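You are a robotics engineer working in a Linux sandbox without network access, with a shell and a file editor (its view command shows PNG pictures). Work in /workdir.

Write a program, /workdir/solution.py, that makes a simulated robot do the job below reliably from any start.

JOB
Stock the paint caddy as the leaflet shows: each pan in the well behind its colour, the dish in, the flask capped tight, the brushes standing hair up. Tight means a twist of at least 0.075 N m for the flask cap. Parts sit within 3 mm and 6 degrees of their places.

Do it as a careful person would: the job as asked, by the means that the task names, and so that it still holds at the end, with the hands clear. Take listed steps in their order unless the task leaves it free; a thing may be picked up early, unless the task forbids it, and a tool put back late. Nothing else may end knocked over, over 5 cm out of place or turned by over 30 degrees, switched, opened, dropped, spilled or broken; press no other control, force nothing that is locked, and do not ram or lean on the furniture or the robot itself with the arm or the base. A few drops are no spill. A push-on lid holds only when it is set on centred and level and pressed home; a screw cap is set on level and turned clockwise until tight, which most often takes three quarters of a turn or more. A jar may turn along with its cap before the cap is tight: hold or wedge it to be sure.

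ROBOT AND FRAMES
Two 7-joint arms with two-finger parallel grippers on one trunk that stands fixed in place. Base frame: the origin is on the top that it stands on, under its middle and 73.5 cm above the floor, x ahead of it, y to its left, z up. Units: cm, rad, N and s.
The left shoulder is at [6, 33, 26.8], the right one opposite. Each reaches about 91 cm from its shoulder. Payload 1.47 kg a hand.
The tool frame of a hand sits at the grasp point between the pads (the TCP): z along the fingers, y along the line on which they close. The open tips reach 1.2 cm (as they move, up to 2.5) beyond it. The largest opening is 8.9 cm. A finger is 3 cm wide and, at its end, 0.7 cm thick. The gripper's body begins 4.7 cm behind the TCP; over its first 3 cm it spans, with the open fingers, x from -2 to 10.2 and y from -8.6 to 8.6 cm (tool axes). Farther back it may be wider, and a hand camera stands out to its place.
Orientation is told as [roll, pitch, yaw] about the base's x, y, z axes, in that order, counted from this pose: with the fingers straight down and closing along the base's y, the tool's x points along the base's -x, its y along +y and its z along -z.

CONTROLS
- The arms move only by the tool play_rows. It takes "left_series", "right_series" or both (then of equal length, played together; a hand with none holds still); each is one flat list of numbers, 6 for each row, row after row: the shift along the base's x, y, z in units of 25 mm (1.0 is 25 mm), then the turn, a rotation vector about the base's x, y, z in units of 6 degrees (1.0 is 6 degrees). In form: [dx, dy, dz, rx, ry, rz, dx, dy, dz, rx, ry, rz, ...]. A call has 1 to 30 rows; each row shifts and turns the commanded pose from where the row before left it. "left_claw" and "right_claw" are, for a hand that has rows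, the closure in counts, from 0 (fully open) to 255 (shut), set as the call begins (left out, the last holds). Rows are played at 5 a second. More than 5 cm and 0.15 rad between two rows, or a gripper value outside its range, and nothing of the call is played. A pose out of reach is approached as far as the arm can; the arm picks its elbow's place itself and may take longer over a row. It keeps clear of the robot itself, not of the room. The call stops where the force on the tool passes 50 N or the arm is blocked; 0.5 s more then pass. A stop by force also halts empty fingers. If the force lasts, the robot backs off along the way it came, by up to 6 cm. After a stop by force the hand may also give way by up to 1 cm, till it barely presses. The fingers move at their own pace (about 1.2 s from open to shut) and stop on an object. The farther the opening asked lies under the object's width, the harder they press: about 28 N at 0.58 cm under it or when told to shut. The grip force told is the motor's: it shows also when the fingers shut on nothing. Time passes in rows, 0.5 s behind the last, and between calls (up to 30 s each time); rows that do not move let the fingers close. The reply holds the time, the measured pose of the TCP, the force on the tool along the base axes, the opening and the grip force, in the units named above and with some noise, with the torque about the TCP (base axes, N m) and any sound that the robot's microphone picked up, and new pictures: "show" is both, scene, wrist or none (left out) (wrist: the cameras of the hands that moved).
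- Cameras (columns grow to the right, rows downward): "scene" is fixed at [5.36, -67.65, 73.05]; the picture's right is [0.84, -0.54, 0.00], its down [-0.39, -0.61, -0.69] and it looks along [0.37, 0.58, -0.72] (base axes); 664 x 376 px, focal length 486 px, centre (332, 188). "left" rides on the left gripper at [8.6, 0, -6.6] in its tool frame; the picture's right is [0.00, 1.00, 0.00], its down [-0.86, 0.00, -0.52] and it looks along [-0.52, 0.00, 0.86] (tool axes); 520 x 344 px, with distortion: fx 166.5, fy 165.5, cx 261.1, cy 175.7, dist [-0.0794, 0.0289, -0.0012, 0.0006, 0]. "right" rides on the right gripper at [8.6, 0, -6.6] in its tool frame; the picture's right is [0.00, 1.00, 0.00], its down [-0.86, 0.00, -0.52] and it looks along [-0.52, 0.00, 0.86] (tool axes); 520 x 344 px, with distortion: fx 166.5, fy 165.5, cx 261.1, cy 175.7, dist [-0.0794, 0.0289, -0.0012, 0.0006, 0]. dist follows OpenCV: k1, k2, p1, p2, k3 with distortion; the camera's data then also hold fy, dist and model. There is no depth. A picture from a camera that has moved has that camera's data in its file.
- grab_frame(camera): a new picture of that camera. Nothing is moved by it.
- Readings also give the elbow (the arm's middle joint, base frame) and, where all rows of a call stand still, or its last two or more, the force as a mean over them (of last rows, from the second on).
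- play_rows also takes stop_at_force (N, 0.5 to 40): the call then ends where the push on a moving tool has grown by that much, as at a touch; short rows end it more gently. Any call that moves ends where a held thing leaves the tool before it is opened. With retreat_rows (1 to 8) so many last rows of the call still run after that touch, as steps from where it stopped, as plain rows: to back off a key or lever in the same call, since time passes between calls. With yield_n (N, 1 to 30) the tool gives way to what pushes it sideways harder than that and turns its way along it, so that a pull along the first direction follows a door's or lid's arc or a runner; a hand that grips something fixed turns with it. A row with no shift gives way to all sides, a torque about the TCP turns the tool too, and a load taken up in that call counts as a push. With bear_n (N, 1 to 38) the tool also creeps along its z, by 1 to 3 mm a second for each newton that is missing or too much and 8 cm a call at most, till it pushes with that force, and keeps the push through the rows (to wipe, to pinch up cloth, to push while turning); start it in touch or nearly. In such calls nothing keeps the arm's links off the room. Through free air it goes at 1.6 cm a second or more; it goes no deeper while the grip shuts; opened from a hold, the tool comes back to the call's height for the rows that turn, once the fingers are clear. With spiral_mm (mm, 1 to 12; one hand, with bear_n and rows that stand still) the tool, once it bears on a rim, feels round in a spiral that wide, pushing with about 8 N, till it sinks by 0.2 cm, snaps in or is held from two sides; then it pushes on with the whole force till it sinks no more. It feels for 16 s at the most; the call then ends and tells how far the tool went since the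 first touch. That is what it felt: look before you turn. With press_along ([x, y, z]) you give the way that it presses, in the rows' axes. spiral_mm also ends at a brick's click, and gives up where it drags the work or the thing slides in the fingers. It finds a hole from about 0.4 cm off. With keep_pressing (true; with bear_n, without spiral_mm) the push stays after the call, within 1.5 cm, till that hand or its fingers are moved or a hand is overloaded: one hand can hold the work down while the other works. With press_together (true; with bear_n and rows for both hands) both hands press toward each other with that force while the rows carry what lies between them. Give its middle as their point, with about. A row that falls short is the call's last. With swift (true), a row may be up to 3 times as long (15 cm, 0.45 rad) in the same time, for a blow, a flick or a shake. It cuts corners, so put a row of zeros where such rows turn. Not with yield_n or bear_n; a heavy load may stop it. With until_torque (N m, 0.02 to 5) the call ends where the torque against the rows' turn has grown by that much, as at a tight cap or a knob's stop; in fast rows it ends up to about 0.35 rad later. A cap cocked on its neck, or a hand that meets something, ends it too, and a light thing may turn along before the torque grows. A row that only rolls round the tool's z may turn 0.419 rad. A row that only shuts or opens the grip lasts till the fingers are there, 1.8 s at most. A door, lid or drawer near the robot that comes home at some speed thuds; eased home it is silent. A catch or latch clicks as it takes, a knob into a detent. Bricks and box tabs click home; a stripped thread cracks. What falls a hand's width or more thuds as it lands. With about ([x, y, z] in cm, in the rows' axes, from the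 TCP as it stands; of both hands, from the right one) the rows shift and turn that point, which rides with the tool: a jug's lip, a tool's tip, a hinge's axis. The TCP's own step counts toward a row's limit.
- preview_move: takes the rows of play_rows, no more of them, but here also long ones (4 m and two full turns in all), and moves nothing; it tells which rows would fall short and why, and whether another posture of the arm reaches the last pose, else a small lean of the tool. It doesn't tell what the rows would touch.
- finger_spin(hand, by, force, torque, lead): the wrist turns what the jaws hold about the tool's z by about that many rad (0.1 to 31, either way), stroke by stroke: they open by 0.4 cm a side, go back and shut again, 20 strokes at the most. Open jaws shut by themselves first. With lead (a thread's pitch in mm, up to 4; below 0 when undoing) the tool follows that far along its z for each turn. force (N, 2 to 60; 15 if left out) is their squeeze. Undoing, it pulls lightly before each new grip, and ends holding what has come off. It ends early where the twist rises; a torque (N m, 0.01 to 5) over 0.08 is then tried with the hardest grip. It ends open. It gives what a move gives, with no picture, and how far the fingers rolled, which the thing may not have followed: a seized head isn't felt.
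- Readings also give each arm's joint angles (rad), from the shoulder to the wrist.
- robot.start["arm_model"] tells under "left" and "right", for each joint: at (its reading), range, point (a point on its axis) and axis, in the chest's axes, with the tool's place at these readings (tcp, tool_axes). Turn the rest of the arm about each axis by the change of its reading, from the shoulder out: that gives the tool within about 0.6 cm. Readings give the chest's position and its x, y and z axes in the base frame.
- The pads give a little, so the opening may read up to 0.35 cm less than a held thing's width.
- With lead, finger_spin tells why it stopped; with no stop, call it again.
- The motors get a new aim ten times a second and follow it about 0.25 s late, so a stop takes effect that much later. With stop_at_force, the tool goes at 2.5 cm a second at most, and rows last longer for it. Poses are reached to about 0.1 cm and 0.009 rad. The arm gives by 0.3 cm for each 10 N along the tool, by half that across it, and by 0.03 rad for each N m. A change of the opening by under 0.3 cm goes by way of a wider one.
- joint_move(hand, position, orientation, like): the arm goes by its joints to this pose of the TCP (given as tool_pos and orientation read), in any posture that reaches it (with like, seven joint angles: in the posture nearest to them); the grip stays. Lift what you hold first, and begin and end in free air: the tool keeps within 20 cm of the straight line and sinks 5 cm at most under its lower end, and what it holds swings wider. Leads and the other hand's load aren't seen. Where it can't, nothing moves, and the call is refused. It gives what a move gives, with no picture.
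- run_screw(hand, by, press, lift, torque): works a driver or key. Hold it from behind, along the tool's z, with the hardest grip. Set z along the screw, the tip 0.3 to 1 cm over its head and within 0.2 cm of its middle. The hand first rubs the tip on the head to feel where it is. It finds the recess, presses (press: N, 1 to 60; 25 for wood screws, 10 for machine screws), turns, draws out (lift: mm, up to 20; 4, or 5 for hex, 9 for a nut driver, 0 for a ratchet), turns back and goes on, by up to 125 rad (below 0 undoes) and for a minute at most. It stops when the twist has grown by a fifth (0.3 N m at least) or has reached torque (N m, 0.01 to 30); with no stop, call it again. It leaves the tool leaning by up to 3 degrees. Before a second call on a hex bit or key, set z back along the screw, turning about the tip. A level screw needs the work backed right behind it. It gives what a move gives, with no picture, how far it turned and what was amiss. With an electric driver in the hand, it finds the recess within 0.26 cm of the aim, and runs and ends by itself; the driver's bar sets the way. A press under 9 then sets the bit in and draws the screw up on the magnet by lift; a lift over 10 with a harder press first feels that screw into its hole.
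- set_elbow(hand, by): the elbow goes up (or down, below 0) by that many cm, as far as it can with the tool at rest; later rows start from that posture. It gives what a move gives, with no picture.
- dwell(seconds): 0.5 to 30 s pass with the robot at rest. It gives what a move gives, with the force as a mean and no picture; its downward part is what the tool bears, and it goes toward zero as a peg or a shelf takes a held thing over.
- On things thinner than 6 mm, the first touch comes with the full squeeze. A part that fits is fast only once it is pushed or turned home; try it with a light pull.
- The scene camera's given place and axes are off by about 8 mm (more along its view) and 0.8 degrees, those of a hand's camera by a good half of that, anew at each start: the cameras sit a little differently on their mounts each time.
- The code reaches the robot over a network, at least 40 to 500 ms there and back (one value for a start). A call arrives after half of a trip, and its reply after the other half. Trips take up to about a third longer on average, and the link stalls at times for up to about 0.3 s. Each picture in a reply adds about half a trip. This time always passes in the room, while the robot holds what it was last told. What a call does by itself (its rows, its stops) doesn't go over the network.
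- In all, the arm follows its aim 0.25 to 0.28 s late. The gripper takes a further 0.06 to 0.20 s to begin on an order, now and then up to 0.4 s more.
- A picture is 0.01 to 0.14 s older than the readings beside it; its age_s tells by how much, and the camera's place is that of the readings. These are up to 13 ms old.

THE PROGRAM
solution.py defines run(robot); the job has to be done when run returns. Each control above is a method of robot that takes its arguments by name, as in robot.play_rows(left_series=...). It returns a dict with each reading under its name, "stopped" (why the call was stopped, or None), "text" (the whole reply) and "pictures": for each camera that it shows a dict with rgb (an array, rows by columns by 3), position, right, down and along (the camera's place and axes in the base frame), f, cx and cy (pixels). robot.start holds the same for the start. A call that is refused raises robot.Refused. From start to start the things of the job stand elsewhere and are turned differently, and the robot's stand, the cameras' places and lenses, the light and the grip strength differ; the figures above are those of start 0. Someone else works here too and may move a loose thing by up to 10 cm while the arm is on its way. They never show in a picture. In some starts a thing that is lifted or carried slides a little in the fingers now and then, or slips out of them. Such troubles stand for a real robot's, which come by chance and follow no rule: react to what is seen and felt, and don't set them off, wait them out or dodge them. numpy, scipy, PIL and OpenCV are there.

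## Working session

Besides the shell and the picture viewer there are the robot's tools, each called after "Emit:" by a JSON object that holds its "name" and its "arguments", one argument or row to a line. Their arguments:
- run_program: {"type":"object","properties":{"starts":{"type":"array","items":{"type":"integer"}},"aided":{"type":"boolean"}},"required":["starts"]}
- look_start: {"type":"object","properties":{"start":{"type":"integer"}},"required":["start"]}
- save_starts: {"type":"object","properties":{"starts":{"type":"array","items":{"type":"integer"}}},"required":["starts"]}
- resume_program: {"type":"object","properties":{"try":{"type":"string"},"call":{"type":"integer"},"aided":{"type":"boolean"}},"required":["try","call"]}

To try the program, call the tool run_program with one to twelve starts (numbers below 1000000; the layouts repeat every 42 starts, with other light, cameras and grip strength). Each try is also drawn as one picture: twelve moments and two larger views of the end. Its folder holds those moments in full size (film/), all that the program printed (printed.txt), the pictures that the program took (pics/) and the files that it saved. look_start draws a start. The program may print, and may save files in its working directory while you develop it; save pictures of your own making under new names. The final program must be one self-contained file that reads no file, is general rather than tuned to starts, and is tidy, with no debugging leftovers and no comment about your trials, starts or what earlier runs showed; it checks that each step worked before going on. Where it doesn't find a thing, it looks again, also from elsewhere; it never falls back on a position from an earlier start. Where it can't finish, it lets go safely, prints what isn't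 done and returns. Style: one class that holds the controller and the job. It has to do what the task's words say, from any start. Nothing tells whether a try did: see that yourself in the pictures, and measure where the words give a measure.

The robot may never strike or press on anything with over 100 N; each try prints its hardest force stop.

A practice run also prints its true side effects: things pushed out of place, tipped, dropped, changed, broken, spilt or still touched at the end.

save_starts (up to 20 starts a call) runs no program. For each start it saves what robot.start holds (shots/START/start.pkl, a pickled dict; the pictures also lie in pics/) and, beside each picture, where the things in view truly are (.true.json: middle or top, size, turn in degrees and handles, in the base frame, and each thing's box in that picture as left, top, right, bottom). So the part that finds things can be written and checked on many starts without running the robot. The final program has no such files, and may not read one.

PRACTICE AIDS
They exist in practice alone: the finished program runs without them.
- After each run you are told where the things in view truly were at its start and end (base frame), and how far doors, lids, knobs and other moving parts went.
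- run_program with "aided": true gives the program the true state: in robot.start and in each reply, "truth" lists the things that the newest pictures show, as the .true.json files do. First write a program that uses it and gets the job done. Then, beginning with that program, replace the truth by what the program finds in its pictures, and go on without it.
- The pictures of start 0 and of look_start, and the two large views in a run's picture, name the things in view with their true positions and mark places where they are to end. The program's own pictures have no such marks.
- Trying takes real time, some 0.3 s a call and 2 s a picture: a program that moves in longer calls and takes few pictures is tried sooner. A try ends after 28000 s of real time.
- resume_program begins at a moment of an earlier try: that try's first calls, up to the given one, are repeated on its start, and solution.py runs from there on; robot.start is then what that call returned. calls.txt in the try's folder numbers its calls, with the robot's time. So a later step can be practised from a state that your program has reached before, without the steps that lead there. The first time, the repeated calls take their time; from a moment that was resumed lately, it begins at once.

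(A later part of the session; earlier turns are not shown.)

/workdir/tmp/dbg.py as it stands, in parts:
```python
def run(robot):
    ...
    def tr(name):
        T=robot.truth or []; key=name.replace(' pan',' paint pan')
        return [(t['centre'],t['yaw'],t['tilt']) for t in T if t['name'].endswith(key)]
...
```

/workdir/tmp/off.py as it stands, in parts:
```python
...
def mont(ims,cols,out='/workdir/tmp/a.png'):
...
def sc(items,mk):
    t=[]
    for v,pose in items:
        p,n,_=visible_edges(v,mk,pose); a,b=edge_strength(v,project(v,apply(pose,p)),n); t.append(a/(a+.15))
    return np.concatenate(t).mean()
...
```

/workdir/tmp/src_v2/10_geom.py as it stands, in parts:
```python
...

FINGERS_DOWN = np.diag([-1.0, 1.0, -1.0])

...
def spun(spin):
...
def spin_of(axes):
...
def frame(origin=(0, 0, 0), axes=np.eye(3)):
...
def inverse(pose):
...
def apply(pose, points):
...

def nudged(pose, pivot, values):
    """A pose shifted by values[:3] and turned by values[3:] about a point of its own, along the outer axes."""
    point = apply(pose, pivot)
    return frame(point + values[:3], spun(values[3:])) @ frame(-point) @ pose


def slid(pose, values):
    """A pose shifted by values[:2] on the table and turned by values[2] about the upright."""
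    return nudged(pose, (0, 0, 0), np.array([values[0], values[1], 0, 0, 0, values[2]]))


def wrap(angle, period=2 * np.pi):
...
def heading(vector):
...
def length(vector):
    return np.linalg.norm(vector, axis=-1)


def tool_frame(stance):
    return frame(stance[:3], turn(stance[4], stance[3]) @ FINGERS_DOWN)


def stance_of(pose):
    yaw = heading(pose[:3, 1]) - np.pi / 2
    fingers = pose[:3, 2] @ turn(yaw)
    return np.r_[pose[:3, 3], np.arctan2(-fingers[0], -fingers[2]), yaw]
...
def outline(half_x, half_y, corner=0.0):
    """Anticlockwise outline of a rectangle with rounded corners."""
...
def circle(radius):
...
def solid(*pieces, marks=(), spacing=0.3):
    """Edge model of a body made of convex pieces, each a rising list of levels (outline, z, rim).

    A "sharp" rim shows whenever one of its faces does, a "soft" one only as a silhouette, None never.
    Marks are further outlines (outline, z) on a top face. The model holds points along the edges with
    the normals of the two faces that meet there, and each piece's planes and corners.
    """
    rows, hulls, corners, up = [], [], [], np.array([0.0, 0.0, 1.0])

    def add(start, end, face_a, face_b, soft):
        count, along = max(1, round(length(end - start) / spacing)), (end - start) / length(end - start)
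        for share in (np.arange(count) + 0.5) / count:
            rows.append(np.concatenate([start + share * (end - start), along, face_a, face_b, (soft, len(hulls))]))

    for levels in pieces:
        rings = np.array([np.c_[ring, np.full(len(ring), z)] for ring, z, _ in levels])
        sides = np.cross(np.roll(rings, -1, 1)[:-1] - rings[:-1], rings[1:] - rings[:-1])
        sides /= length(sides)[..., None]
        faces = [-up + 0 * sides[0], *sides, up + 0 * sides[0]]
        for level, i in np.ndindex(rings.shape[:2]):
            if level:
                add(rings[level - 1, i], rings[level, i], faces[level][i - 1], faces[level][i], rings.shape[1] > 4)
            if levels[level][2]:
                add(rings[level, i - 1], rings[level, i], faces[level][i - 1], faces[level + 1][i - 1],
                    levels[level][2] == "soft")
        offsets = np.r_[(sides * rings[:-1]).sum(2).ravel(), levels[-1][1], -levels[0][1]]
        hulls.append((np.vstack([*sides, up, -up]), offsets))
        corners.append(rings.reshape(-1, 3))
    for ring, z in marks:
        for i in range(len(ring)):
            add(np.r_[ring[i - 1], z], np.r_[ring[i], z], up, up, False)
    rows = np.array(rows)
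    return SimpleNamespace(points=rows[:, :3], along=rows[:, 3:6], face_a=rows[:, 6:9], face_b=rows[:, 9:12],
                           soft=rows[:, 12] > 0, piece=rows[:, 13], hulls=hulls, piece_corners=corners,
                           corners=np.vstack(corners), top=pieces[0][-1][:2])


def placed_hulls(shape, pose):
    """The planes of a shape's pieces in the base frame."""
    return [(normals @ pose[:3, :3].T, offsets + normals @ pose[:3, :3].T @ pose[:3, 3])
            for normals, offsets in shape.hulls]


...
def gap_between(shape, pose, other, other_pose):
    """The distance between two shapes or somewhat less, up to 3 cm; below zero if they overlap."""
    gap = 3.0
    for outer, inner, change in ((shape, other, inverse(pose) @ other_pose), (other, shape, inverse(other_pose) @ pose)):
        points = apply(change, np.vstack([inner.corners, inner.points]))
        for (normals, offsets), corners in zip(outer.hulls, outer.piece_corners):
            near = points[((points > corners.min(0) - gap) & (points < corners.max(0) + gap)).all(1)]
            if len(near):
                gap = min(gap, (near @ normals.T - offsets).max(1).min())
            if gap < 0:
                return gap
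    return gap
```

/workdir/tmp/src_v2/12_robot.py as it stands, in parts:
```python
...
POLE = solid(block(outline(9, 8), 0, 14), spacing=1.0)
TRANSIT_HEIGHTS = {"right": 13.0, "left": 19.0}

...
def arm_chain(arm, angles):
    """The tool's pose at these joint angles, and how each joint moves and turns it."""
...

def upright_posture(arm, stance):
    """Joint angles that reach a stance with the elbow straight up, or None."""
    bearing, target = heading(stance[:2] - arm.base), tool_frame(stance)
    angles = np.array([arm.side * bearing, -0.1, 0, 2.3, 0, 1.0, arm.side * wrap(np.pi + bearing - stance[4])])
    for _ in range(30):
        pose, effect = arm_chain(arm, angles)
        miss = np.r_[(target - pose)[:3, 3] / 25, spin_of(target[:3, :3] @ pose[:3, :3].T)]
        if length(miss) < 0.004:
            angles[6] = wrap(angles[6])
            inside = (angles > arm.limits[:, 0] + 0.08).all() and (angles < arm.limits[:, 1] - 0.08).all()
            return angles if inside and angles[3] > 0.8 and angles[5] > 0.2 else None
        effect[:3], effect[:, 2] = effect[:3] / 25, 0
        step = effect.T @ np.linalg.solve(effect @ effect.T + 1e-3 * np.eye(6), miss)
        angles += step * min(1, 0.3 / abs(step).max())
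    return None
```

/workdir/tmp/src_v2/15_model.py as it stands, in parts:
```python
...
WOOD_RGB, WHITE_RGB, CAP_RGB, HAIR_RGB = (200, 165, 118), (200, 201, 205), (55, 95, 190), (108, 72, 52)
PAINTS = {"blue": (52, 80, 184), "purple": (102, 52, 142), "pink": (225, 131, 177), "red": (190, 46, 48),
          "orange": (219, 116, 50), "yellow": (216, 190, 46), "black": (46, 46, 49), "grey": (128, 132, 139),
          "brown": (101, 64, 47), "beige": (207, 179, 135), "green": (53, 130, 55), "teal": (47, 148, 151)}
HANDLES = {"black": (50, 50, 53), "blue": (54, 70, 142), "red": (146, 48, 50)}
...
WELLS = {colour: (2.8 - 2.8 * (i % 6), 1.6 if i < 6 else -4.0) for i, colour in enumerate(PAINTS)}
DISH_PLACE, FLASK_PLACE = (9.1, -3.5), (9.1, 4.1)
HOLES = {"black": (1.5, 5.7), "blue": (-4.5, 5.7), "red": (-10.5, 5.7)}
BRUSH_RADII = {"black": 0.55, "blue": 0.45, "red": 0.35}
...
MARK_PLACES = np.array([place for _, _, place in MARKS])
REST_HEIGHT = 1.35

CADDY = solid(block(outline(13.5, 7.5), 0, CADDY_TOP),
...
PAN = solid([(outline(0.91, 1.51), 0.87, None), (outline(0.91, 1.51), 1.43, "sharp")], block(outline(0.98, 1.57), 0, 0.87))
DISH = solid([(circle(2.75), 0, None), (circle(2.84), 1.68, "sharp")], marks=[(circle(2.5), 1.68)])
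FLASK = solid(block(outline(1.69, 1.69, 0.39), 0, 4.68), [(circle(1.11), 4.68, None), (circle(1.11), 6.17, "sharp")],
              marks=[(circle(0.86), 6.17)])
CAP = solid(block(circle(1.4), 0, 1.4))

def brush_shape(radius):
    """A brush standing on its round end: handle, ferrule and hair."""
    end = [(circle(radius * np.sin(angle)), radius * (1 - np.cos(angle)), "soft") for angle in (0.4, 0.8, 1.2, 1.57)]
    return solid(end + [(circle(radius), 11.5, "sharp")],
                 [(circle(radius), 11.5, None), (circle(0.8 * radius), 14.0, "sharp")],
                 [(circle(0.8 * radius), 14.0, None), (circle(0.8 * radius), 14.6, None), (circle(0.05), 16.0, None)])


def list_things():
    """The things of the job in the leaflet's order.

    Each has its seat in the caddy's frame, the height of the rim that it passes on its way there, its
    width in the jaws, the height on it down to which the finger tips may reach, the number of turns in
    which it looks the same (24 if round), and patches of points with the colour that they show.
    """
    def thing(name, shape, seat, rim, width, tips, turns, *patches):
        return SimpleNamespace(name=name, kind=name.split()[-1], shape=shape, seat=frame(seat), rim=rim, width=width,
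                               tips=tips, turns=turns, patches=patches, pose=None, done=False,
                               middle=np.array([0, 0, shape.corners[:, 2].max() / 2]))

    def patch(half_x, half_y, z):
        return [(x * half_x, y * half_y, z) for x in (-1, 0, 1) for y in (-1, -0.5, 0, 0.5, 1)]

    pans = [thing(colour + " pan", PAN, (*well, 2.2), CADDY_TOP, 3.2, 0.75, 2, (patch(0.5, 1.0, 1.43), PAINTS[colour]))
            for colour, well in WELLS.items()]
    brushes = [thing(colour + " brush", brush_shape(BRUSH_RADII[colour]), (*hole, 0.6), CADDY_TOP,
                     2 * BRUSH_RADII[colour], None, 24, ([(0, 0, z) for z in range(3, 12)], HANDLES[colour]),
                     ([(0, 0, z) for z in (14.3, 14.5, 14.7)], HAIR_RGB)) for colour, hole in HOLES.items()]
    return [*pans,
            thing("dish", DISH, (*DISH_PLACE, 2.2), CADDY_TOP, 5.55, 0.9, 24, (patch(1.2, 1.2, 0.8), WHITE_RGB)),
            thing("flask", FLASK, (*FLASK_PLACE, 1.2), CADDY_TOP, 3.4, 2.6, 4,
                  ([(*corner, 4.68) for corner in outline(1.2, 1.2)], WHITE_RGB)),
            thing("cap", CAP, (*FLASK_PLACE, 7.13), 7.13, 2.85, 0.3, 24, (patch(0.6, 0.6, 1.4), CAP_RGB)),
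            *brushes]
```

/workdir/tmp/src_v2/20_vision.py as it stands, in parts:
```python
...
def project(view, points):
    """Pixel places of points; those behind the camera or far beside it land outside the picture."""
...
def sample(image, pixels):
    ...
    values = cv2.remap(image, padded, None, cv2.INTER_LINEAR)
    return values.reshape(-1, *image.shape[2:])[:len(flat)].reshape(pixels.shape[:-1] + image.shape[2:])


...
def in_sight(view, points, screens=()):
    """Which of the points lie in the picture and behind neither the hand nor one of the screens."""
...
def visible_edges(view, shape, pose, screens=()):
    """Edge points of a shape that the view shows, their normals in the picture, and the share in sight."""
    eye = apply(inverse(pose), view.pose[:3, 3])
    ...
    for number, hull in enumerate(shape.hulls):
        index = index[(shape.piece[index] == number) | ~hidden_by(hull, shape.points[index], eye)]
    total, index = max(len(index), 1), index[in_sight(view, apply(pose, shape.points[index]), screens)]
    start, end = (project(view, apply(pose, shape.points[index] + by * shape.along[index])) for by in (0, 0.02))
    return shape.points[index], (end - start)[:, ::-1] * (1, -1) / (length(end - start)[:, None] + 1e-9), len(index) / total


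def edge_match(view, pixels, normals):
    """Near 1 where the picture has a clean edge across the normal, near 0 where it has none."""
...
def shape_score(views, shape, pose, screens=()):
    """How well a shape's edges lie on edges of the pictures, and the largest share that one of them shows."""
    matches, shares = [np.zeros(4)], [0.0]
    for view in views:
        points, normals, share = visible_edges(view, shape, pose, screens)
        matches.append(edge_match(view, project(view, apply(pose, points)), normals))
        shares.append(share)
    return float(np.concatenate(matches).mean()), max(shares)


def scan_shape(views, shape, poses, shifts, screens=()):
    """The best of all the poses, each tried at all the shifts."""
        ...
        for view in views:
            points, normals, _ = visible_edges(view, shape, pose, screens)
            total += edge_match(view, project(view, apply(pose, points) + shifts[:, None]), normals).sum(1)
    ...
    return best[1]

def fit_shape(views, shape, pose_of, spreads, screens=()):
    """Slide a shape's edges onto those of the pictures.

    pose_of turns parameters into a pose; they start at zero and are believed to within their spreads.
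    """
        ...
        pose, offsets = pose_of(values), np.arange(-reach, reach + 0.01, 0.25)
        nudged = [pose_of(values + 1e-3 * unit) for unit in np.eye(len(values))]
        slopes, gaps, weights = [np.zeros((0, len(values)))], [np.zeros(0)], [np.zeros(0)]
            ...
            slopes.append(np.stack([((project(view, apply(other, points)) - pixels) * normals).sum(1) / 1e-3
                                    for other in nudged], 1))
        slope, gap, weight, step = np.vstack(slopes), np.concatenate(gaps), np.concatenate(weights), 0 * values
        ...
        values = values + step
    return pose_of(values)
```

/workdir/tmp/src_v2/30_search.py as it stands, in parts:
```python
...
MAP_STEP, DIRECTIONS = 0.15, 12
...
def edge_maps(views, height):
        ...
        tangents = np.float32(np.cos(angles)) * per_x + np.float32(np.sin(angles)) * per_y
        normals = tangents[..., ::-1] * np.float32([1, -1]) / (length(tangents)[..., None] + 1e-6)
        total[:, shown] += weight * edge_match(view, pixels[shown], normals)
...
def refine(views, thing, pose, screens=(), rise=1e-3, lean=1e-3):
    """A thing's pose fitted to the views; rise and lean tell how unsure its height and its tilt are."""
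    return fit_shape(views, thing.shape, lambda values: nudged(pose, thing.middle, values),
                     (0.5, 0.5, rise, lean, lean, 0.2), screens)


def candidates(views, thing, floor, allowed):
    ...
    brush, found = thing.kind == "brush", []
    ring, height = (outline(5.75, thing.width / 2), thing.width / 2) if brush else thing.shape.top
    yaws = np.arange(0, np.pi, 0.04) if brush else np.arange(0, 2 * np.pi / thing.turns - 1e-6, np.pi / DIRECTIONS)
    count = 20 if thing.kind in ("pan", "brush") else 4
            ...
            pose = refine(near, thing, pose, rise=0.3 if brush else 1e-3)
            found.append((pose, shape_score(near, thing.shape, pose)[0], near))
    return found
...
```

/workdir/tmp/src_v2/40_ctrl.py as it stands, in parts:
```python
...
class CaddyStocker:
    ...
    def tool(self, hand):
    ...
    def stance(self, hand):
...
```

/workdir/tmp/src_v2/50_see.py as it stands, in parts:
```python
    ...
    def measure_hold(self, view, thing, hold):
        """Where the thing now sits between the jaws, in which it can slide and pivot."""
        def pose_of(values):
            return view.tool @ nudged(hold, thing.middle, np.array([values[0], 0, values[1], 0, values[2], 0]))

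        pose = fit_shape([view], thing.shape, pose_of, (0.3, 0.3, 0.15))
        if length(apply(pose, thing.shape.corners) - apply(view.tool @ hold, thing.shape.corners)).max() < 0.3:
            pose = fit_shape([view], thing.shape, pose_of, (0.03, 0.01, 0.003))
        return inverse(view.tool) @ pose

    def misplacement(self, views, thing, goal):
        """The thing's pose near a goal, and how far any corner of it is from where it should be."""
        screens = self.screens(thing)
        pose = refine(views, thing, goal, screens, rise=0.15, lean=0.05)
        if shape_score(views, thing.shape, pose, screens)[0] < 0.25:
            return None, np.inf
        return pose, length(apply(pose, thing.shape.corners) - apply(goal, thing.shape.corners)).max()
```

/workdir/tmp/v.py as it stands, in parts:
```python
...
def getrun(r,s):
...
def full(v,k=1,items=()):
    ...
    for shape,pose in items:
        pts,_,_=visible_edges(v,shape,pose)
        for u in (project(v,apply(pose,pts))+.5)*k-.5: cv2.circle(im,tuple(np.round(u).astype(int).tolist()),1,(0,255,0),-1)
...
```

```bash
cd /workdir && python3 - <<'E'
import re
def sub(path, old, new, count=1):
    s=open(path).read(); assert old in s,(path,old); open(path,'w').write(s.replace(old,new,count))

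# geometry
sub('src/10_geom.py','FINGERS_DOWN = np.diag([-1.0, 1.0, -1.0])','UP, FINGERS_DOWN = np.array([0.0, 0.0, 1.0]), np.diag([-1.0, 1.0, -1.0])')
sub('src/10_geom.py','''def nudged(pose, pivot, values):
    """A pose shifted by values[:3] and turned by values[3:] about a point of its own, along the outer axes."""
    point = apply(pose, pivot)
    return frame(point + values[:3], spun(values[3:])) @ frame(-point) @ pose


def slid(pose, values):
    """A pose shifted by values[:2] on the table and turned by values[2] about the upright."""
    return nudged(pose, (0, 0, 0), np.array([values[0], values[1], 0, 0, 0, values[2]]))
''','''def nudged(pose, pivot, shift=(0, 0, 0), spin=(0, 0, 0)):
    """A pose shifted, and turned about a point of its own, along the outer axes."""
    point = apply(pose, pivot)
    return frame(point + shift, spun(spin)) @ frame(-point) @ pose


def slid(pose, values):
    """A pose shifted by values[:2] on the table and turned by values[2] about the upright."""
    return nudged(pose, (0, 0, 0), (*values[:2], 0), values[2] * UP)
''')
sub('src/10_geom.py','''    return np.linalg.norm(vector, axis=-1)
''','''    return np.linalg.norm(vector, axis=-1)


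def unit(vector):
    return vector / (length(vector)[..., None] + 1e-9)


def lean_of(pose):
    return np.arccos(np.clip(pose[2, 2], -1, 1))
''')
sub('src/10_geom.py','rows, hulls, corners, up = [], [], [], np.array([0.0, 0.0, 1.0])','rows, hulls, corners = [], [], []')
sub('src/10_geom.py','(end - start) / length(end - start)\n','unit(end - start)\n')
sub('src/10_geom.py','''        sides = np.cross(np.roll(rings, -1, 1)[:-1] - rings[:-1], rings[1:] - rings[:-1])
        sides /= length(sides)[..., None]
        faces = [-up + 0 * sides[0], *sides, up + 0 * sides[0]]''','''        sides = unit(np.cross(np.roll(rings, -1, 1)[:-1] - rings[:-1], rings[1:] - rings[:-1]))
        faces = [-UP + 0 * sides[0], *sides, UP + 0 * sides[0]]''')
sub('src/10_geom.py','[*sides, up, -up]','[*sides, UP, -UP]')
sub('src/10_geom.py','z], up, up, False)','z], UP, UP, False)')
sub('src/10_geom.py','''    gap = 3.0
    for outer, inner, change in ((shape, other, inverse(pose) @ other_pose), (other, shape, inverse(other_pose) @ pose)):
''','''    gap, between = 3.0, inverse(pose) @ other_pose
    for outer, inner, change in ((shape, other, between), (other, shape, inverse(between))):
''')

# robot
sub('src/12_robot.py','TRANSIT_HEIGHTS = {"right": 13.0, "left": 19.0}','TRANSIT_HEIGHTS = {"right": 11.0, "left": 19.0}')
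s=open('src/12_robot.py').read()
i=s.index('def upright_posture')
s=s[:i]+'''def upright_posture(arm, stance):
    """Joint angles that reach a stance with the elbow straight up, and the least play that they leave a joint."""
    bearing, target = heading(stance[:2] - arm.base), tool_frame(stance)
    angles = np.array([arm.side * bearing, -0.1, 0, 2.3, 0, 1.0, arm.side * wrap(np.pi + bearing - stance[4])])
    for _ in range(30):
        pose, effect = arm_chain(arm, angles)
        miss = np.r_[(target - pose)[:3, 3] / 25, spin_of(target[:3, :3] @ pose[:3, :3].T)]
        if length(miss) < 0.004:
            angles[6] = wrap(angles[6])
            return angles, min(*angles - arm.limits[:, 0], *arm.limits[:, 1] - angles, angles[3] - 0.7, angles[5] - 0.15)
        effect[:3], effect[:, 2] = effect[:3] / 25, 0
        step = effect.T @ np.linalg.solve(effect @ effect.T + 1e-3 * np.eye(6), miss)
        angles += step * min(1, 0.3 / abs(step).max())
    return angles, -1.0
'''
open('src/12_robot.py','w').write(s)

# model
s=open('src/15_model.py').read()
i=s.index('def brush_shape')
s=s[:i]+'''def brush_shape(radius):
    """A brush standing on its end: handle, ferrule and hair."""
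    def levels(*rows):
        return [(circle(share * radius), z, rim) for share, z, rim in rows]

    return solid(levels((0.7, 0, "soft"), (1, 0.4 * radius, "soft"), (1, 8, None), (0.88, 11.25, "sharp")),
                 levels((0.86, 11.25, None), (0.7, 13.65, "sharp")),
                 levels((0.68, 13.65, None), (0.76, 14.25, None), (0.55, 15, None), (0.08, 15.95, None)))


def list_things():
    """The things of the job in the leaflet's order.

    Each has its seat in the caddy's frame, how far it sinks from the rim into that seat, its widths
    in the jaws along its y and x, the number of turns in which it looks the same (12 if round), and
    patches of points with the colour that they show. It is held at one of its anchors.
    """
    def thing(name, shape, seat, sink, widths, turns, *patches):
        middle = UP * shape.corners[:, 2].max() / 2
        anchors = [UP * 6.5, UP * 5.5, UP * 8] if "brush" in name else [middle]
        return SimpleNamespace(name=name, kind=name.split()[-1], shape=shape, seat=frame(seat), sink=sink,
                               widths=widths, turns=turns, patches=patches, middle=middle, anchors=anchors,
                               pose=None, last_place=None, done=False)

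    def patch(half_x, half_y, z):
        return [(x * half_x, y * half_y, z) for x in (-1, 0, 1) for y in (-1, -0.5, 0, 0.5, 1)]

    pans = [thing(colour + " pan", PAN, (*well, 2.2), 0.6, (3.2, 2.0), 2, (patch(0.5, 1.0, 1.43), PAINTS[colour]))
            for colour, well in WELLS.items()]
    brushes = [thing(colour + " brush", brush_shape(radius), (*HOLES[colour], 0.6), 2.2, (2 * radius,), 12,
                     ([UP * z for z in range(3, 11)], HANDLES[colour]), ([UP * z for z in (14.1, 14.3, 14.5)], HAIR_RGB))
               for colour, radius in BRUSH_RADII.items()]
    return [*pans,
            thing("dish", DISH, (*DISH_PLACE, 2.2), 0.6, (5.55,), 12, (patch(1.2, 1.2, 0.8), WHITE_RGB)),
            thing("flask", FLASK, (*FLASK_PLACE, 1.2), 1.6, (3.4, 3.4), 4,
                  ([(*corner, 4.68) for corner in outline(1.2, 1.2)], WHITE_RGB)),
            thing("cap", CAP, (*FLASK_PLACE, 6.3), 0.0, (2.85,), 12, (patch(0.6, 0.6, 1.4), CAP_RGB)),
            *brushes]
'''
s=s.replace('REST_HEIGHT = 1.35','REST_HEIGHT = 1.35\nTHREAD_LENGTH, THREAD_PITCH_MM, CAP_TORQUE = 0.83, 2.8, 0.12')
open('src/15_model.py','w').write(s)

# vision
sub('src/20_vision.py','''    return shape.points[index], (end - start)[:, ::-1] * (1, -1) / (length(end - start)[:, None] + 1e-9), len(index) / total''','''    return shape.points[index], unit(end - start)[:, ::-1] * (1, -1)''')
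sub('src/20_vision.py','''    total, index = max(len(index), 1), index[in_sight(view, apply(pose, shape.points[index]), screens)]''','''    index = index[in_sight(view, apply(pose, shape.points[index]), screens)]''')
sub('src/20_vision.py','"""Edge points of a shape that the view shows, their normals in the picture, and the share in sight."""','"""Edge points of a shape that the view shows, and their normals in the picture."""')
sub('src/20_vision.py','''    """How well a shape's edges lie on edges of the pictures, and the largest share that one of them shows."""
    matches, shares = [np.zeros(4)], [0.0]
    for view in views:
        points, normals, share = visible_edges(view, shape, pose, screens)
        matches.append(edge_match(view, project(view, apply(pose, points)), normals))
        shares.append(share)
    return float(np.concatenate(matches).mean()), max(shares)
''','''    """How well a shape's edges lie on edges of the pictures."""
    matches = [np.zeros(4)]
    for view in views:
        points, normals = visible_edges(view, shape, pose, screens)
        matches.append(edge_match(view, project(view, apply(pose, points)), normals))
    return float(np.concatenate(matches).mean())
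''')
s=open('src/20_vision.py').read()
s=s.replace('points, normals, _ = visible_edges','points, normals = visible_edges')
s=s.replace('''    pose_of turns parameters into a pose; they start at zero and are believed to within their spreads.''','''    pose_of turns values into a pose; they start at zero and are believed to within their spreads.
    Returns the values that fit best.''')
s=s.replace('nudged = [pose_of(values + 1e-3 * unit) for unit in np.eye(len(values))]','others = [pose_of(values + 1e-3 * change) for change in np.eye(len(values))]').replace('for other in nudged]','for other in others]')
s=s.replace('    return pose_of(values)\n','    return values\n')
open('src/20_vision.py','w').write(s)
sub('src/30_search.py','''    return fit_shape(views, thing.shape, lambda values: nudged(pose, thing.middle, values),
                     (0.5, 0.5, rise, lean, lean, 0.2), screens)
''','''    def pose_of(values):
        return nudged(pose, thing.middle, values[:3], values[3:])

    return pose_of(fit_shape(views, thing.shape, pose_of, (0.5, 0.5, rise, lean, lean, 0.2), screens))


def fit_hold(view, thing, hold, anchor, sideways):
    """Where a thing now sits between the jaws: closing shifts it sideways, carrying lets it sink and pivot.

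    One camera cannot tell how far the thing is along its line of sight, so that part of the fit is left out.
    """
    closing, start = view.tool[:3, 1], view.tool @ hold
    ways = np.array([np.cross(closing, UP), -UP, unit(apply(start, anchor) - view.pose[:3, 3])])
    shifts = np.arange(-1.2, 1.21, 0.06)[:, None] * ways[0] if sideways else np.arange(0, 1, 0.06)[:, None] * ways[1]
    pivots = (0, 0.05, -0.05, 0.1, -0.1, 0.15, -0.15) if thing.kind == "brush" else (0,)
    start = scan_shape([view], thing.shape, [nudged(start, anchor, spin=by * closing) for by in pivots], shifts)

    def pose_of(values):
        return nudged(start, anchor, values[:3] @ ways, values[3] * closing)

    spreads = (0.3, 1e-3, 0.3, 0.01) if sideways else (0.02, 0.3, 0.3, 0.01)
    return inverse(view.tool) @ pose_of(fit_shape([view], thing.shape, pose_of, spreads) * (1, 1, 0, 1))
''')
s=open('src/30_search.py').read()
s=s.replace('shape_score(near, thing.shape, pose)[0]','shape_score(near, thing.shape, pose)').replace('thing.width / 2','thing.widths[0] / 2')
s=s.replace('np.arange(0, 2 * np.pi / thing.turns - 1e-6, np.pi / DIRECTIONS)','np.arange(0, 6.28 / thing.turns, np.pi / DIRECTIONS)')
s=s.replace("normals = tangents[..., ::-1] * np.float32([1, -1]) / (length(tangents)[..., None] + 1e-6)","normals = unit(tangents)[..., ::-1] * np.float32([1, -1])")
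open('src/30_search.py','w').write(s)
E
sed -i 's/pts,_,_=visible_edges/pts,_=visible_edges/; s/p,n,_=visible_edges/p,n=visible_edges/' tmp/off.py tmp/v.py
./build.sh && cd tmp && cat > q8.py <<'E'
from v import *
TH={t.name:t for t in list_things()}
def tr(v,name):
    T=[t for t in v.truth or [] if t['name'].endswith(name.replace(' pan',' paint pan'))]
    return T[0] if T else None
for s in (0,5,7,12,19,23):
    L,E,V,m=getrun('015',s); out=[]
    for e in E:
        if e[1]!='hold': continue
        v=[v for v in V if v.n==e[0]][0]; th=TH[e[2]]; t=tr(v,e[2]); h0=e[3]
        h1=fit_hold(v,th,h0,th.anchors[0],False)
        c0=apply(v.tool@h0,th.middle); c1=apply(v.tool@h1,th.middle); ac=np.cross(v.tool[:3,1],UP)
        f=lambda d:np.array([d@ac,d@v.tool[:3,1],d[2]])
        a=np.degrees(spin_of(h1[:3,:3]@h0[:3,:3].T)[1])
        if t is None:
            if th.kind in('brush','cap'): print(s,e[0],e[2],'fit',f(c1-c0),'%.1f'%a)
            continue
        d=f(t['centre']-c0); d2=f(c1-c0)
        if th.kind!='brush': out.append((d,d2))
        if length(d)>.2 or length(d2)>.15 or th.kind=='brush': print(s,e[0],e[2],'true',d,t['tilt'],'fit',d2,'%.1f'%a,'sc0 %.2f sc %.2f'%(shape_score([v],th.shape,v.tool@h0),shape_score([v],th.shape,v.tool@h1)))
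    a=np.array(out); print('  ',s,'true mean',a[:,0].mean(0),a[:,0].std(0),'fit-true',(a[:,1]-a[:,0]).mean(0),(a[:,1]-a[:,0]).std(0))
E
python3 q8.py
```

```text
0 159 orange pan true [-0.085 -0.004 -0.024] 0 fit [-0.    -0.    -0.189] 0.1 sc0 0.44 sc 0.51
0 332 cap fit [-0.    -0.     0.046] -0.1
0 351 black brush fit [-0.056  0.    -0.222] -2.3
0 366 blue brush fit [-0.064 -0.001 -0.323] -2.7
0 382 red brush true [-0.009 -0.044  0.128] 0 fit [-0.058 -0.    -0.048] -2.2 sc0 0.47 sc 0.55
   0 true mean [0.052 0.001 0.009] [0.05  0.037 0.045] fit-true [-0.051 -0.001  0.002] [0.049 0.037 0.068]
5 169 orange pan true [-0.011  0.027 -0.302] 0 fit [-0.001  0.    -0.192] 0.0 sc0 0.26 sc 0.40
5 207 black pan true [ 0.278 -0.034  0.017] 0 fit [-0.002 -0.    -0.032] -0.2 sc0 0.35 sc 0.33
5 212 black pan true [ 0.21  -0.048  0.069] 0 fit [0.    0.    0.018] 0.0 sc0 0.37 sc 0.38
5 217 black pan true [ 0.2   -0.048  0.065] 0 fit [0.    0.    0.011] 0.0 sc0 0.37 sc 0.39
5 222 black pan true [ 0.203 -0.077  0.061] 0 fit [0.    0.    0.009] 0.0 sc0 0.37 sc 0.39
5 559 brown pan true [ 0.015 -0.035 -0.294] 0 fit [ 0.001 -0.    -0.287] 0.2 sc0 0.14 sc 0.49
5 573 brown pan true [ 0.197 -0.063 -0.295] 0 fit [ 0.001 -0.    -0.03 ] -0.0 sc0 0.49 sc 0.51
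5 627 teal pan true [ 0.053  0.073 -0.   ] 1 fit [-0.001 -0.    -0.641] 0.0 sc0 0.23 sc 0.21
5 677 cap fit [-0.001 -0.    -0.019] -0.0
5 696 black brush fit [-0.078 -0.    -0.183] -3.0
5 711 blue brush fit [-0.001  0.001 -0.455] -0.1
5 726 red brush true [ 0.202 -0.041  0.256] 0 fit [ 0.081 -0.001 -1.086] 2.9 sc0 0.34 sc 0.40
   5 true mean [ 0.06  -0.027 -0.024] [0.104 0.039 0.104] fit-true [-0.059  0.027 -0.013] [0.104 0.039 0.151]
7 105 blue pan true [-0.779 -0.106  0.018] 0 fit [ 0.    -0.002 -0.71 ] -0.0 sc0 0.26 sc 0.31
7 212 black pan true [-0.018 -0.072 -0.159] 1 fit [ 0.001  0.    -0.27 ] 0.0 sc0 0.28 sc 0.47
7 243 brown pan true [0.084 0.016 0.027] 0 fit [0.002 0.    0.196] 0.1 sc0 0.26 sc 0.41
7 368 cap fit [-0.     0.     0.101] -0.1
7 386 black brush fit [-0.063 -0.    -0.191] -2.6
7 401 blue brush fit [-0.082 -0.    -0.039] -3.2
7 417 red brush true [0.119 0.069 0.194] 0 fit [-0.071  0.    -0.007] -2.8 sc0 0.44 sc 0.50
   7 true mean [ 0.003 -0.017 -0.004] [0.218 0.039 0.067] fit-true [-0.001  0.017 -0.006] [0.218 0.039 0.205]
12 343 cap fit [-0.     0.    -0.059] -0.1
12 361 black brush fit [-0.063 -0.001 -0.269] -2.7
12 378 blue brush fit [-0.057 -0.001 -0.371] -2.5
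12 394 red brush true [ 0.096 -0.035  0.227] 0 fit [-0.07   0.001 -0.19 ] -2.9 sc0 0.49 sc 0.50
   12 true mean [0.029 0.024 0.023] [0.077 0.036 0.039] fit-true [-0.028 -0.024  0.015] [0.077 0.036 0.063]
19 84 blue pan true [-0.111 -0.001  0.022] 0 fit [ 0.002 -0.    -0.161] 0.1 sc0 0.46 sc 0.52
19 323 cap fit [-0.001  0.     0.03 ] -0.1
19 341 black brush fit [-0.065  0.    -0.293] -2.7
19 357 blue brush fit [-0.074 -0.    -0.288] -2.9
19 375 red brush true [-0.2    0.057  0.073] 0 fit [-0.088 -0.    -0.019] -3.3 sc0 0.42 sc 0.52
   19 true mean [ 0.002 -0.027 -0.008] [0.076 0.024 0.058] fit-true [-0.001  0.027 -0.012] [0.076 0.024 0.088]
23 163 yellow pan true [-0.097  0.022 -0.019] 0 fit [-0.001 -0.    -0.193] 0.1 sc0 0.33 sc 0.40
23 285 green pan true [0.182 0.031 0.01 ] 0 fit [ 0.    -0.001 -0.337] 0.0 sc0 0.19 sc 0.24
23 350 cap fit [0.    0.    0.031] -0.0
23 368 black brush fit [-0.059  0.002 -0.319] -2.5
23 383 blue brush fit [-0.07   0.    -0.055] -2.6
23 400 red brush true [ 0.038 -0.007  0.217] 0 fit [-0.068  0.    -0.065] -2.5 sc0 0.47 sc 0.53
   23 true mean [-0.031 -0.004  0.003] [0.084 0.035 0.029] fit-true [ 0.032  0.004 -0.098] [0.084 0.035 0.089]
```

```bash
cd /workdir/tmp && cat > q11.py <<'E'
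from v import *
TH={t.name:t for t in list_things()}
ims=[]
for s in (7,):
    L,E,V,m=getrun('015',s)
    for e in E:
        if e[1]!='hold' or 'brush' not in e[2]: continue
        v=[v for v in V if v.n==e[0]][0]; th=TH[e[2]]; h0=e[3]@frame((0,0,0.18))
        a=full(v,3); b=full(v,3,[(th.shape,v.tool@h0)])
        ims+= [a[:,630:930],b[:,630:930]]
mont(ims,6)
E
python3 q11.py
```

```text
(no output)
```

View /workdir/tmp/a.png

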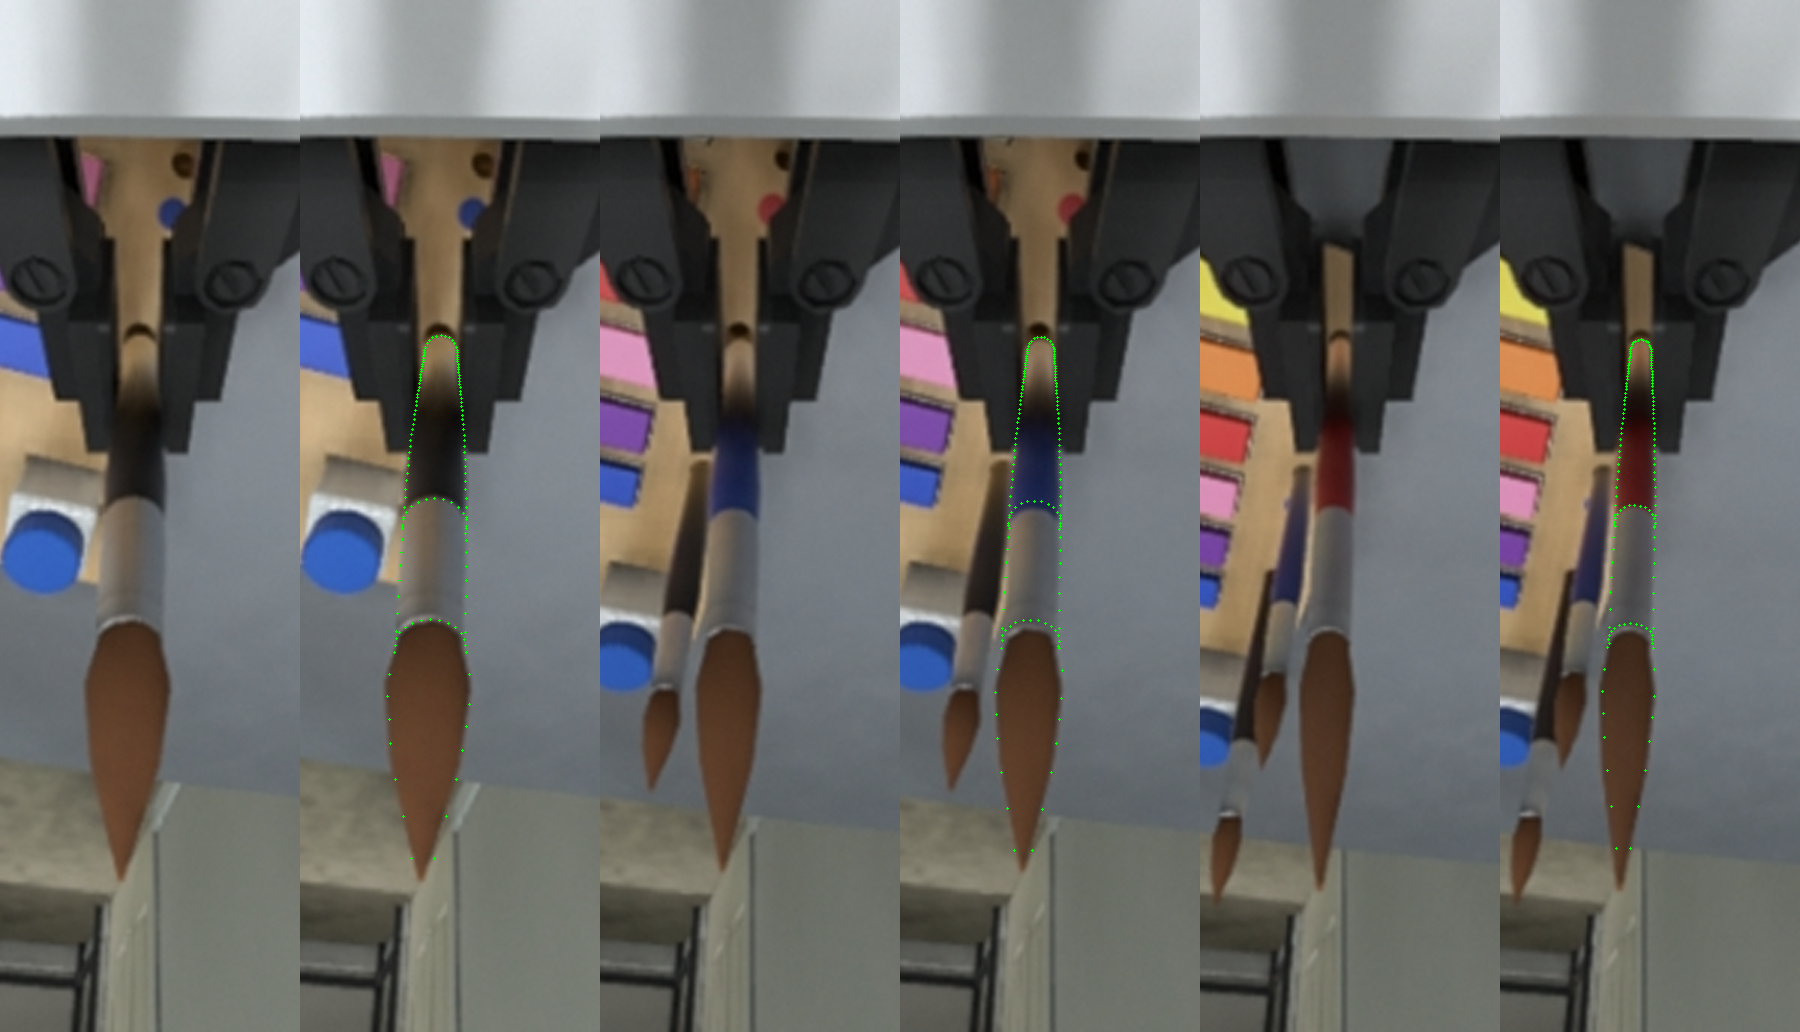

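```bash
cd /workdir/tmp && cat > q12.py <<'E'
from v import *
TH={t.name:t for t in list_things()}
for s in (0,5,7,12,19,23):
    L,E,V,m=getrun('015',s); out=[]
    last=None
    for e in E:
        if e[1]=='again' and 'brush' in e[2] and e[4] is not None:
            v=[v for v in V if v.n==e[0]][0]; th=TH[e[2]]
            p=refine([v],th,scan_shape([v],th.shape,[e[4]],np.arange(-.5,.5,.05)[:,None]*e[4][:3,2]))
            last=inverse(e[4])@p
        if e[1]!='hold' or 'brush' not in e[2]: continue
        v=[v for v in V if v.n==e[0]][0]; th=TH[e[2]]; h0=e[3]@frame((0,0,last[2,3]))
        h1=fit_hold(v,th,h0,th.anchors[0],False)
        c0=apply(v.tool@h0,(0,0,0)); c1=apply(v.tool@h1,(0,0,0)); ac=np.cross(v.tool[:3,1],UP)
        f=lambda d:np.array([d@ac,d@v.tool[:3,1],d[2]])
        a=np.degrees(spin_of(h1[:3,:3]@h0[:3,:3].T)[1])
        T=[t for t in v.truth or [] if t['name'].endswith(e[2])]
        print(s,e[0],e[2],'shift %.2f'%last[2,3],'fit tip',f(c1-c0),'%.1f'%a,'sc0 %.2f sc %.2f'%(shape_score([v],th.shape,v.tool@h0),shape_score([v],th.shape,v.tool@h1)),'true',f(T[0]['centre']-apply(v.tool@h0,(0,0,8))) if T else '')
E
python3 q12.py
```

```text
0 351 black brush shift 0.21 fit tip [ 0.04  -0.     0.103] -0.4 sc0 0.52 sc 0.51 true 
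0 366 blue brush shift 0.23 fit tip [0.037 0.    0.071] -0.4 sc0 0.53 sc 0.50 true 
0 382 red brush shift 0.29 fit tip [0.052 0.    0.092] -0.5 sc0 0.54 sc 0.50 true [-0.009 -0.044 -0.189]
5 696 black brush shift 0.25 fit tip [ 0.014 -0.    -0.055] -0.1 sc0 0.39 sc 0.37 true 
5 711 blue brush shift 0.29 fit tip [ 0.045  0.001 -0.311] -0.4 sc0 0.31 sc 0.32 true 
5 726 red brush shift 0.32 fit tip [-0.345 -0.001 -1.037] 3.1 sc0 0.37 sc 0.38 true [ 0.201 -0.041 -0.084]
7 386 black brush shift 0.21 fit tip [ 0.045 -0.    -0.025] -0.4 sc0 0.52 sc 0.51 true 
7 401 blue brush shift 0.24 fit tip [ 0.368 -0.    -0.264] -3.2 sc0 0.47 sc 0.51 true 
7 417 red brush shift 0.30 fit tip [ 0.033  0.    -0.084] -0.3 sc0 0.54 sc 0.53 true [ 0.12   0.069 -0.129]
12 361 black brush shift 0.23 fit tip [0.039 0.    0.013] -0.4 sc0 0.54 sc 0.52 true 
12 378 blue brush shift 0.20 fit tip [ 0.061 -0.    -0.089] -0.6 sc0 0.50 sc 0.50 true 
12 394 red brush shift 0.30 fit tip [ 0.066  0.    -0.028] -0.6 sc0 0.54 sc 0.55 true [ 0.097 -0.035 -0.102]
19 341 black brush shift 0.26 fit tip [ 0.022  0.    -0.089] -0.2 sc0 0.48 sc 0.49 true 
19 357 blue brush shift 0.20 fit tip [ 0.334 -0.    -0.488] -2.9 sc0 0.47 sc 0.48 true 
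19 375 red brush shift 0.25 fit tip [ 0.376 -0.    -0.243] -3.3 sc0 0.40 sc 0.52 true [-0.2    0.057 -0.197]
23 368 black brush shift 0.19 fit tip [ 0.283  0.003 -0.496] -2.5 sc0 0.44 sc 0.44 true 
23 383 blue brush shift 0.30 fit tip [ 0.292  0.001 -0.343] -2.6 sc0 0.44 sc 0.56 true 
23 400 red brush shift 0.27 fit tip [ 0.281  0.001 -0.306] -2.5 sc0 0.51 sc 0.55 true [ 0.037 -0.007 -0.076]
```

```bash
cd /workdir && python3 - <<'E'
def sub(path, old, new, count=1):
    s=open(path).read(); assert old in s,(path,old); open(path,'w').write(s.replace(old,new,count))
sub('src/15_model.py','''(0.88, 11.25, "sharp")),
                 levels((0.86, 11.25, None), (0.7, 13.65, "sharp")),
                 levels((0.68, 13.65, None), (0.76, 14.25, None), (0.55, 15, None), (0.08, 15.95, None)))''','''(0.88, 11.35, "sharp")),
                 levels((0.86, 11.35, None), (0.68, 13.75, "sharp")),
                 levels((0.62, 13.75, None), (0.76, 14.35, None), (0.52, 15.1, None), (0.08, 16, None)))''')
sub('src/15_model.py','(14.1, 14.3, 14.5)','(14.2, 14.4, 14.6)')
s=open('src/20_vision.py').read()
i,j=s.index('def scan_shape'),s.index('def fit_shape')
s=s[:i]+'''def scan_shape(views, shape, poses, shifts, screens=(), toll=0.0):
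    """The best of all the poses, each tried at all the shifts; each cm away from the first pose costs the toll."""
    best = (-np.inf, poses[0])
    for pose in poses:
        total, count = np.zeros(len(shifts)), 8
        for view in views:
            points, normals = visible_edges(view, shape, pose, screens)
            total += edge_match(view, project(view, apply(pose, points) + shifts[:, None]), normals).sum(1)
            count += len(points)
        scores = total / count - toll * (length(shifts) + distance(shape, pose, poses[0]))
        if scores.max() > best[0]:
            best = (scores.max(), frame(shifts[scores.argmax()]) @ pose)
    return best[1]


'''+s[j:]
open('src/20_vision.py','w').write(s)
sub('src/10_geom.py','def placed_hulls','''def distance(shape, pose, other_pose):
    """The farthest that any corner of a shape goes between two poses."""
    return length(apply(pose, shape.corners) - apply(other_pose, shape.corners)).max()


def placed_hulls''')
sub('src/30_search.py','''    shifts = np.arange(-1.2, 1.21, 0.06)[:, None] * ways[0] if sideways else np.arange(0, 1, 0.06)[:, None] * ways[1]
    pivots = (0, 0.05, -0.05, 0.1, -0.1, 0.15, -0.15) if thing.kind == "brush" else (0,)
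    start = scan_shape([view], thing.shape, [nudged(start, anchor, spin=by * closing) for by in pivots], shifts)
''','''    shifts = np.outer(np.arange(-24, 25) / 20, ways[0]) if sideways else np.outer(np.arange(-4, 20) / 20, ways[1])
    pivots = (0, *np.arange(-0.3, 0.31, 0.04)) if thing.kind == "brush" and not sideways else (0,)
    poses = [nudged(start, anchor, spin=pivot * closing) for pivot in pivots]
    start = scan_shape([view], thing.shape, poses, shifts, toll=0.15)
''')
E
./build.sh; cd tmp; python3 q12.py; python3 q8.py | grep -v brush
```

```text
0 351 black brush shift 0.14 fit tip [ 0.017 -0.     0.073] -0.2 sc0 0.54 sc 0.54 true 
0 366 blue brush shift 0.13 fit tip [0.013 0.    0.061] -0.1 sc0 0.54 sc 0.53 true 
0 382 red brush shift 0.19 fit tip [0.029 0.    0.091] -0.3 sc0 0.54 sc 0.53 true [-0.009 -0.044 -0.086]
5 696 black brush shift 0.15 fit tip [ 0.015 -0.    -0.038] -0.1 sc0 0.39 sc 0.39 true 
5 711 blue brush shift 0.19 fit tip [ 0.049  0.    -0.135] -0.4 sc0 0.31 sc 0.33 true 
5 726 red brush shift 0.22 fit tip [ 0.005 -0.    -0.022] -0.0 sc0 0.36 sc 0.36 true [ 0.201 -0.041  0.015]
7 386 black brush shift 0.12 fit tip [ 0.032 -0.    -0.022] -0.3 sc0 0.52 sc 0.51 true 
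7 401 blue brush shift 0.13 fit tip [0.052 0.    0.195] -0.5 sc0 0.47 sc 0.46 true 
7 417 red brush shift 0.20 fit tip [ 0.042  0.    -0.046] -0.4 sc0 0.54 sc 0.54 true [ 0.12   0.069 -0.03 ]
12 361 black brush shift 0.13 fit tip [0.021 0.    0.006] -0.2 sc0 0.55 sc 0.55 true 
12 378 blue brush shift 0.12 fit tip [ 0.035 -0.    -0.109] -0.3 sc0 0.50 sc 0.51 true 
12 394 red brush shift 0.21 fit tip [ 0.052  0.    -0.035] -0.5 sc0 0.55 sc 0.55 true [ 0.097 -0.035 -0.009]
19 341 black brush shift 0.16 fit tip [ 0.017  0.    -0.072] -0.2 sc0 0.49 sc 0.50 true 
19 357 blue brush shift 0.10 fit tip [-0.024 -0.    -0.019] 0.2 sc0 0.48 sc 0.48 true 
19 375 red brush shift 0.14 fit tip [ 0.151 -0.    -0.034] -1.3 sc0 0.41 sc 0.48 true [-0.2    0.057 -0.091]
23 368 black brush shift 0.09 fit tip [ 0.042  0.    -0.035] -0.4 sc0 0.45 sc 0.48 true 
23 383 blue brush shift 0.19 fit tip [ 0.19   0.001 -0.205] -1.7 sc0 0.44 sc 0.54 true 
23 400 red brush shift 0.16 fit tip [ 0.031 -0.     0.065] -0.3 sc0 0.51 sc 0.54 true [ 0.037 -0.007  0.028]
0 159 orange pan true [-0.085 -0.004 -0.024] 0 fit [-0.001 -0.    -0.186] 0.1 sc0 0.44 sc 0.51
0 332 cap fit [-0.001 -0.     0.048] -0.1
   0 true mean [0.052 0.001 0.009] [0.05  0.037 0.045] fit-true [-0.051 -0.001  0.002] [0.049 0.037 0.068]
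5 97 blue pan true [ 0.173 -0.059  0.025] 0 fit [0.    0.    0.198] 0.1 sc0 0.36 sc 0.43
5 169 orange pan true [-0.011  0.027 -0.302] 0 fit [-0.001  0.    -0.194] 0.0 sc0 0.26 sc 0.40
5 207 black pan true [ 0.278 -0.034  0.017] 0 fit [0.002 0.    0.07 ] 0.1 sc0 0.35 sc 0.39
5 212 black pan true [ 0.21  -0.048  0.069] 0 fit [0.   0.   0.02] 0.0 sc0 0.37 sc 0.39
5 217 black pan true [ 0.2   -0.048  0.065] 0 fit [0.    0.    0.011] 0.0 sc0 0.37 sc 0.39
5 222 black pan true [ 0.203 -0.077  0.061] 0 fit [0.001 0.    0.023] 0.1 sc0 0.37 sc 0.41
5 559 brown pan true [ 0.015 -0.035 -0.294] 0 fit [ 0.001 -0.    -0.286] 0.1 sc0 0.14 sc 0.49
5 573 brown pan true [ 0.197 -0.063 -0.295] 0 fit [ 0.001 -0.    -0.028] -0.0 sc0 0.49 sc 0.51
5 627 teal pan true [ 0.053  0.073 -0.   ] 1 fit [0.001 0.    0.176] 0.0 sc0 0.23 sc 0.38
5 677 cap fit [-0.001 -0.    -0.017] -0.0
   5 true mean [ 0.06  -0.027 -0.024] [0.104 0.039 0.104] fit-true [-0.059  0.027  0.033] [0.104 0.039 0.097]
7 105 blue pan true [-0.779 -0.106  0.018] 0 fit [-0.    -0.    -0.073] -0.0 sc0 0.26 sc 0.27
7 134 purple pan true [ 0.098 -0.058  0.022] 0 fit [-0.001 -0.001  0.207] 0.0 sc0 0.30 sc 0.41
7 164 red pan true [ 0.086  0.016 -0.006] 0 fit [-0.    -0.     0.171] 0.0 sc0 0.38 sc 0.43
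7 212 black pan true [-0.018 -0.072 -0.159] 1 fit [ 0.001  0.    -0.271] 0.0 sc0 0.28 sc 0.47
7 243 brown pan true [0.084 0.016 0.027] 0 fit [-0.     0.     0.237] 0.0 sc0 0.26 sc 0.41
7 353 flask true [0.153 0.019 0.013] 0 fit [0.002 0.001 0.189] -0.2 sc0 0.30 sc 0.33
7 368 cap fit [-0.001  0.     0.109] -0.1
   7 true mean [ 0.003 -0.017 -0.004] [0.218 0.039 0.067] fit-true [-0.002  0.017  0.068] [0.218 0.039 0.095]
12 343 cap fit [-0.     0.    -0.059] -0.1
   12 true mean [0.029 0.024 0.023] [0.077 0.036 0.039] fit-true [-0.028 -0.024  0.017] [0.077 0.036 0.064]
19 84 blue pan true [-0.111 -0.001  0.022] 0 fit [ 0.001 -0.    -0.161] 0.1 sc0 0.46 sc 0.52
19 323 cap fit [-0.001  0.     0.031] -0.1
   19 true mean [ 0.002 -0.027 -0.008] [0.076 0.024 0.058] fit-true [-0.001  0.027 -0.012] [0.076 0.024 0.089]
23 163 yellow pan true [-0.097  0.022 -0.019] 0 fit [-0.001 -0.    -0.192] 0.1 sc0 0.33 sc 0.40
23 285 green pan true [0.182 0.031 0.01 ] 0 fit [0.003 0.    0.209] 0.1 sc0 0.19 sc 0.40
23 350 cap fit [0.    0.    0.037] -0.0
   23 true mean [-0.031 -0.004  0.003] [0.084 0.035 0.029] fit-true [ 0.031  0.004 -0.051] [0.083 0.035 0.1  ]
```

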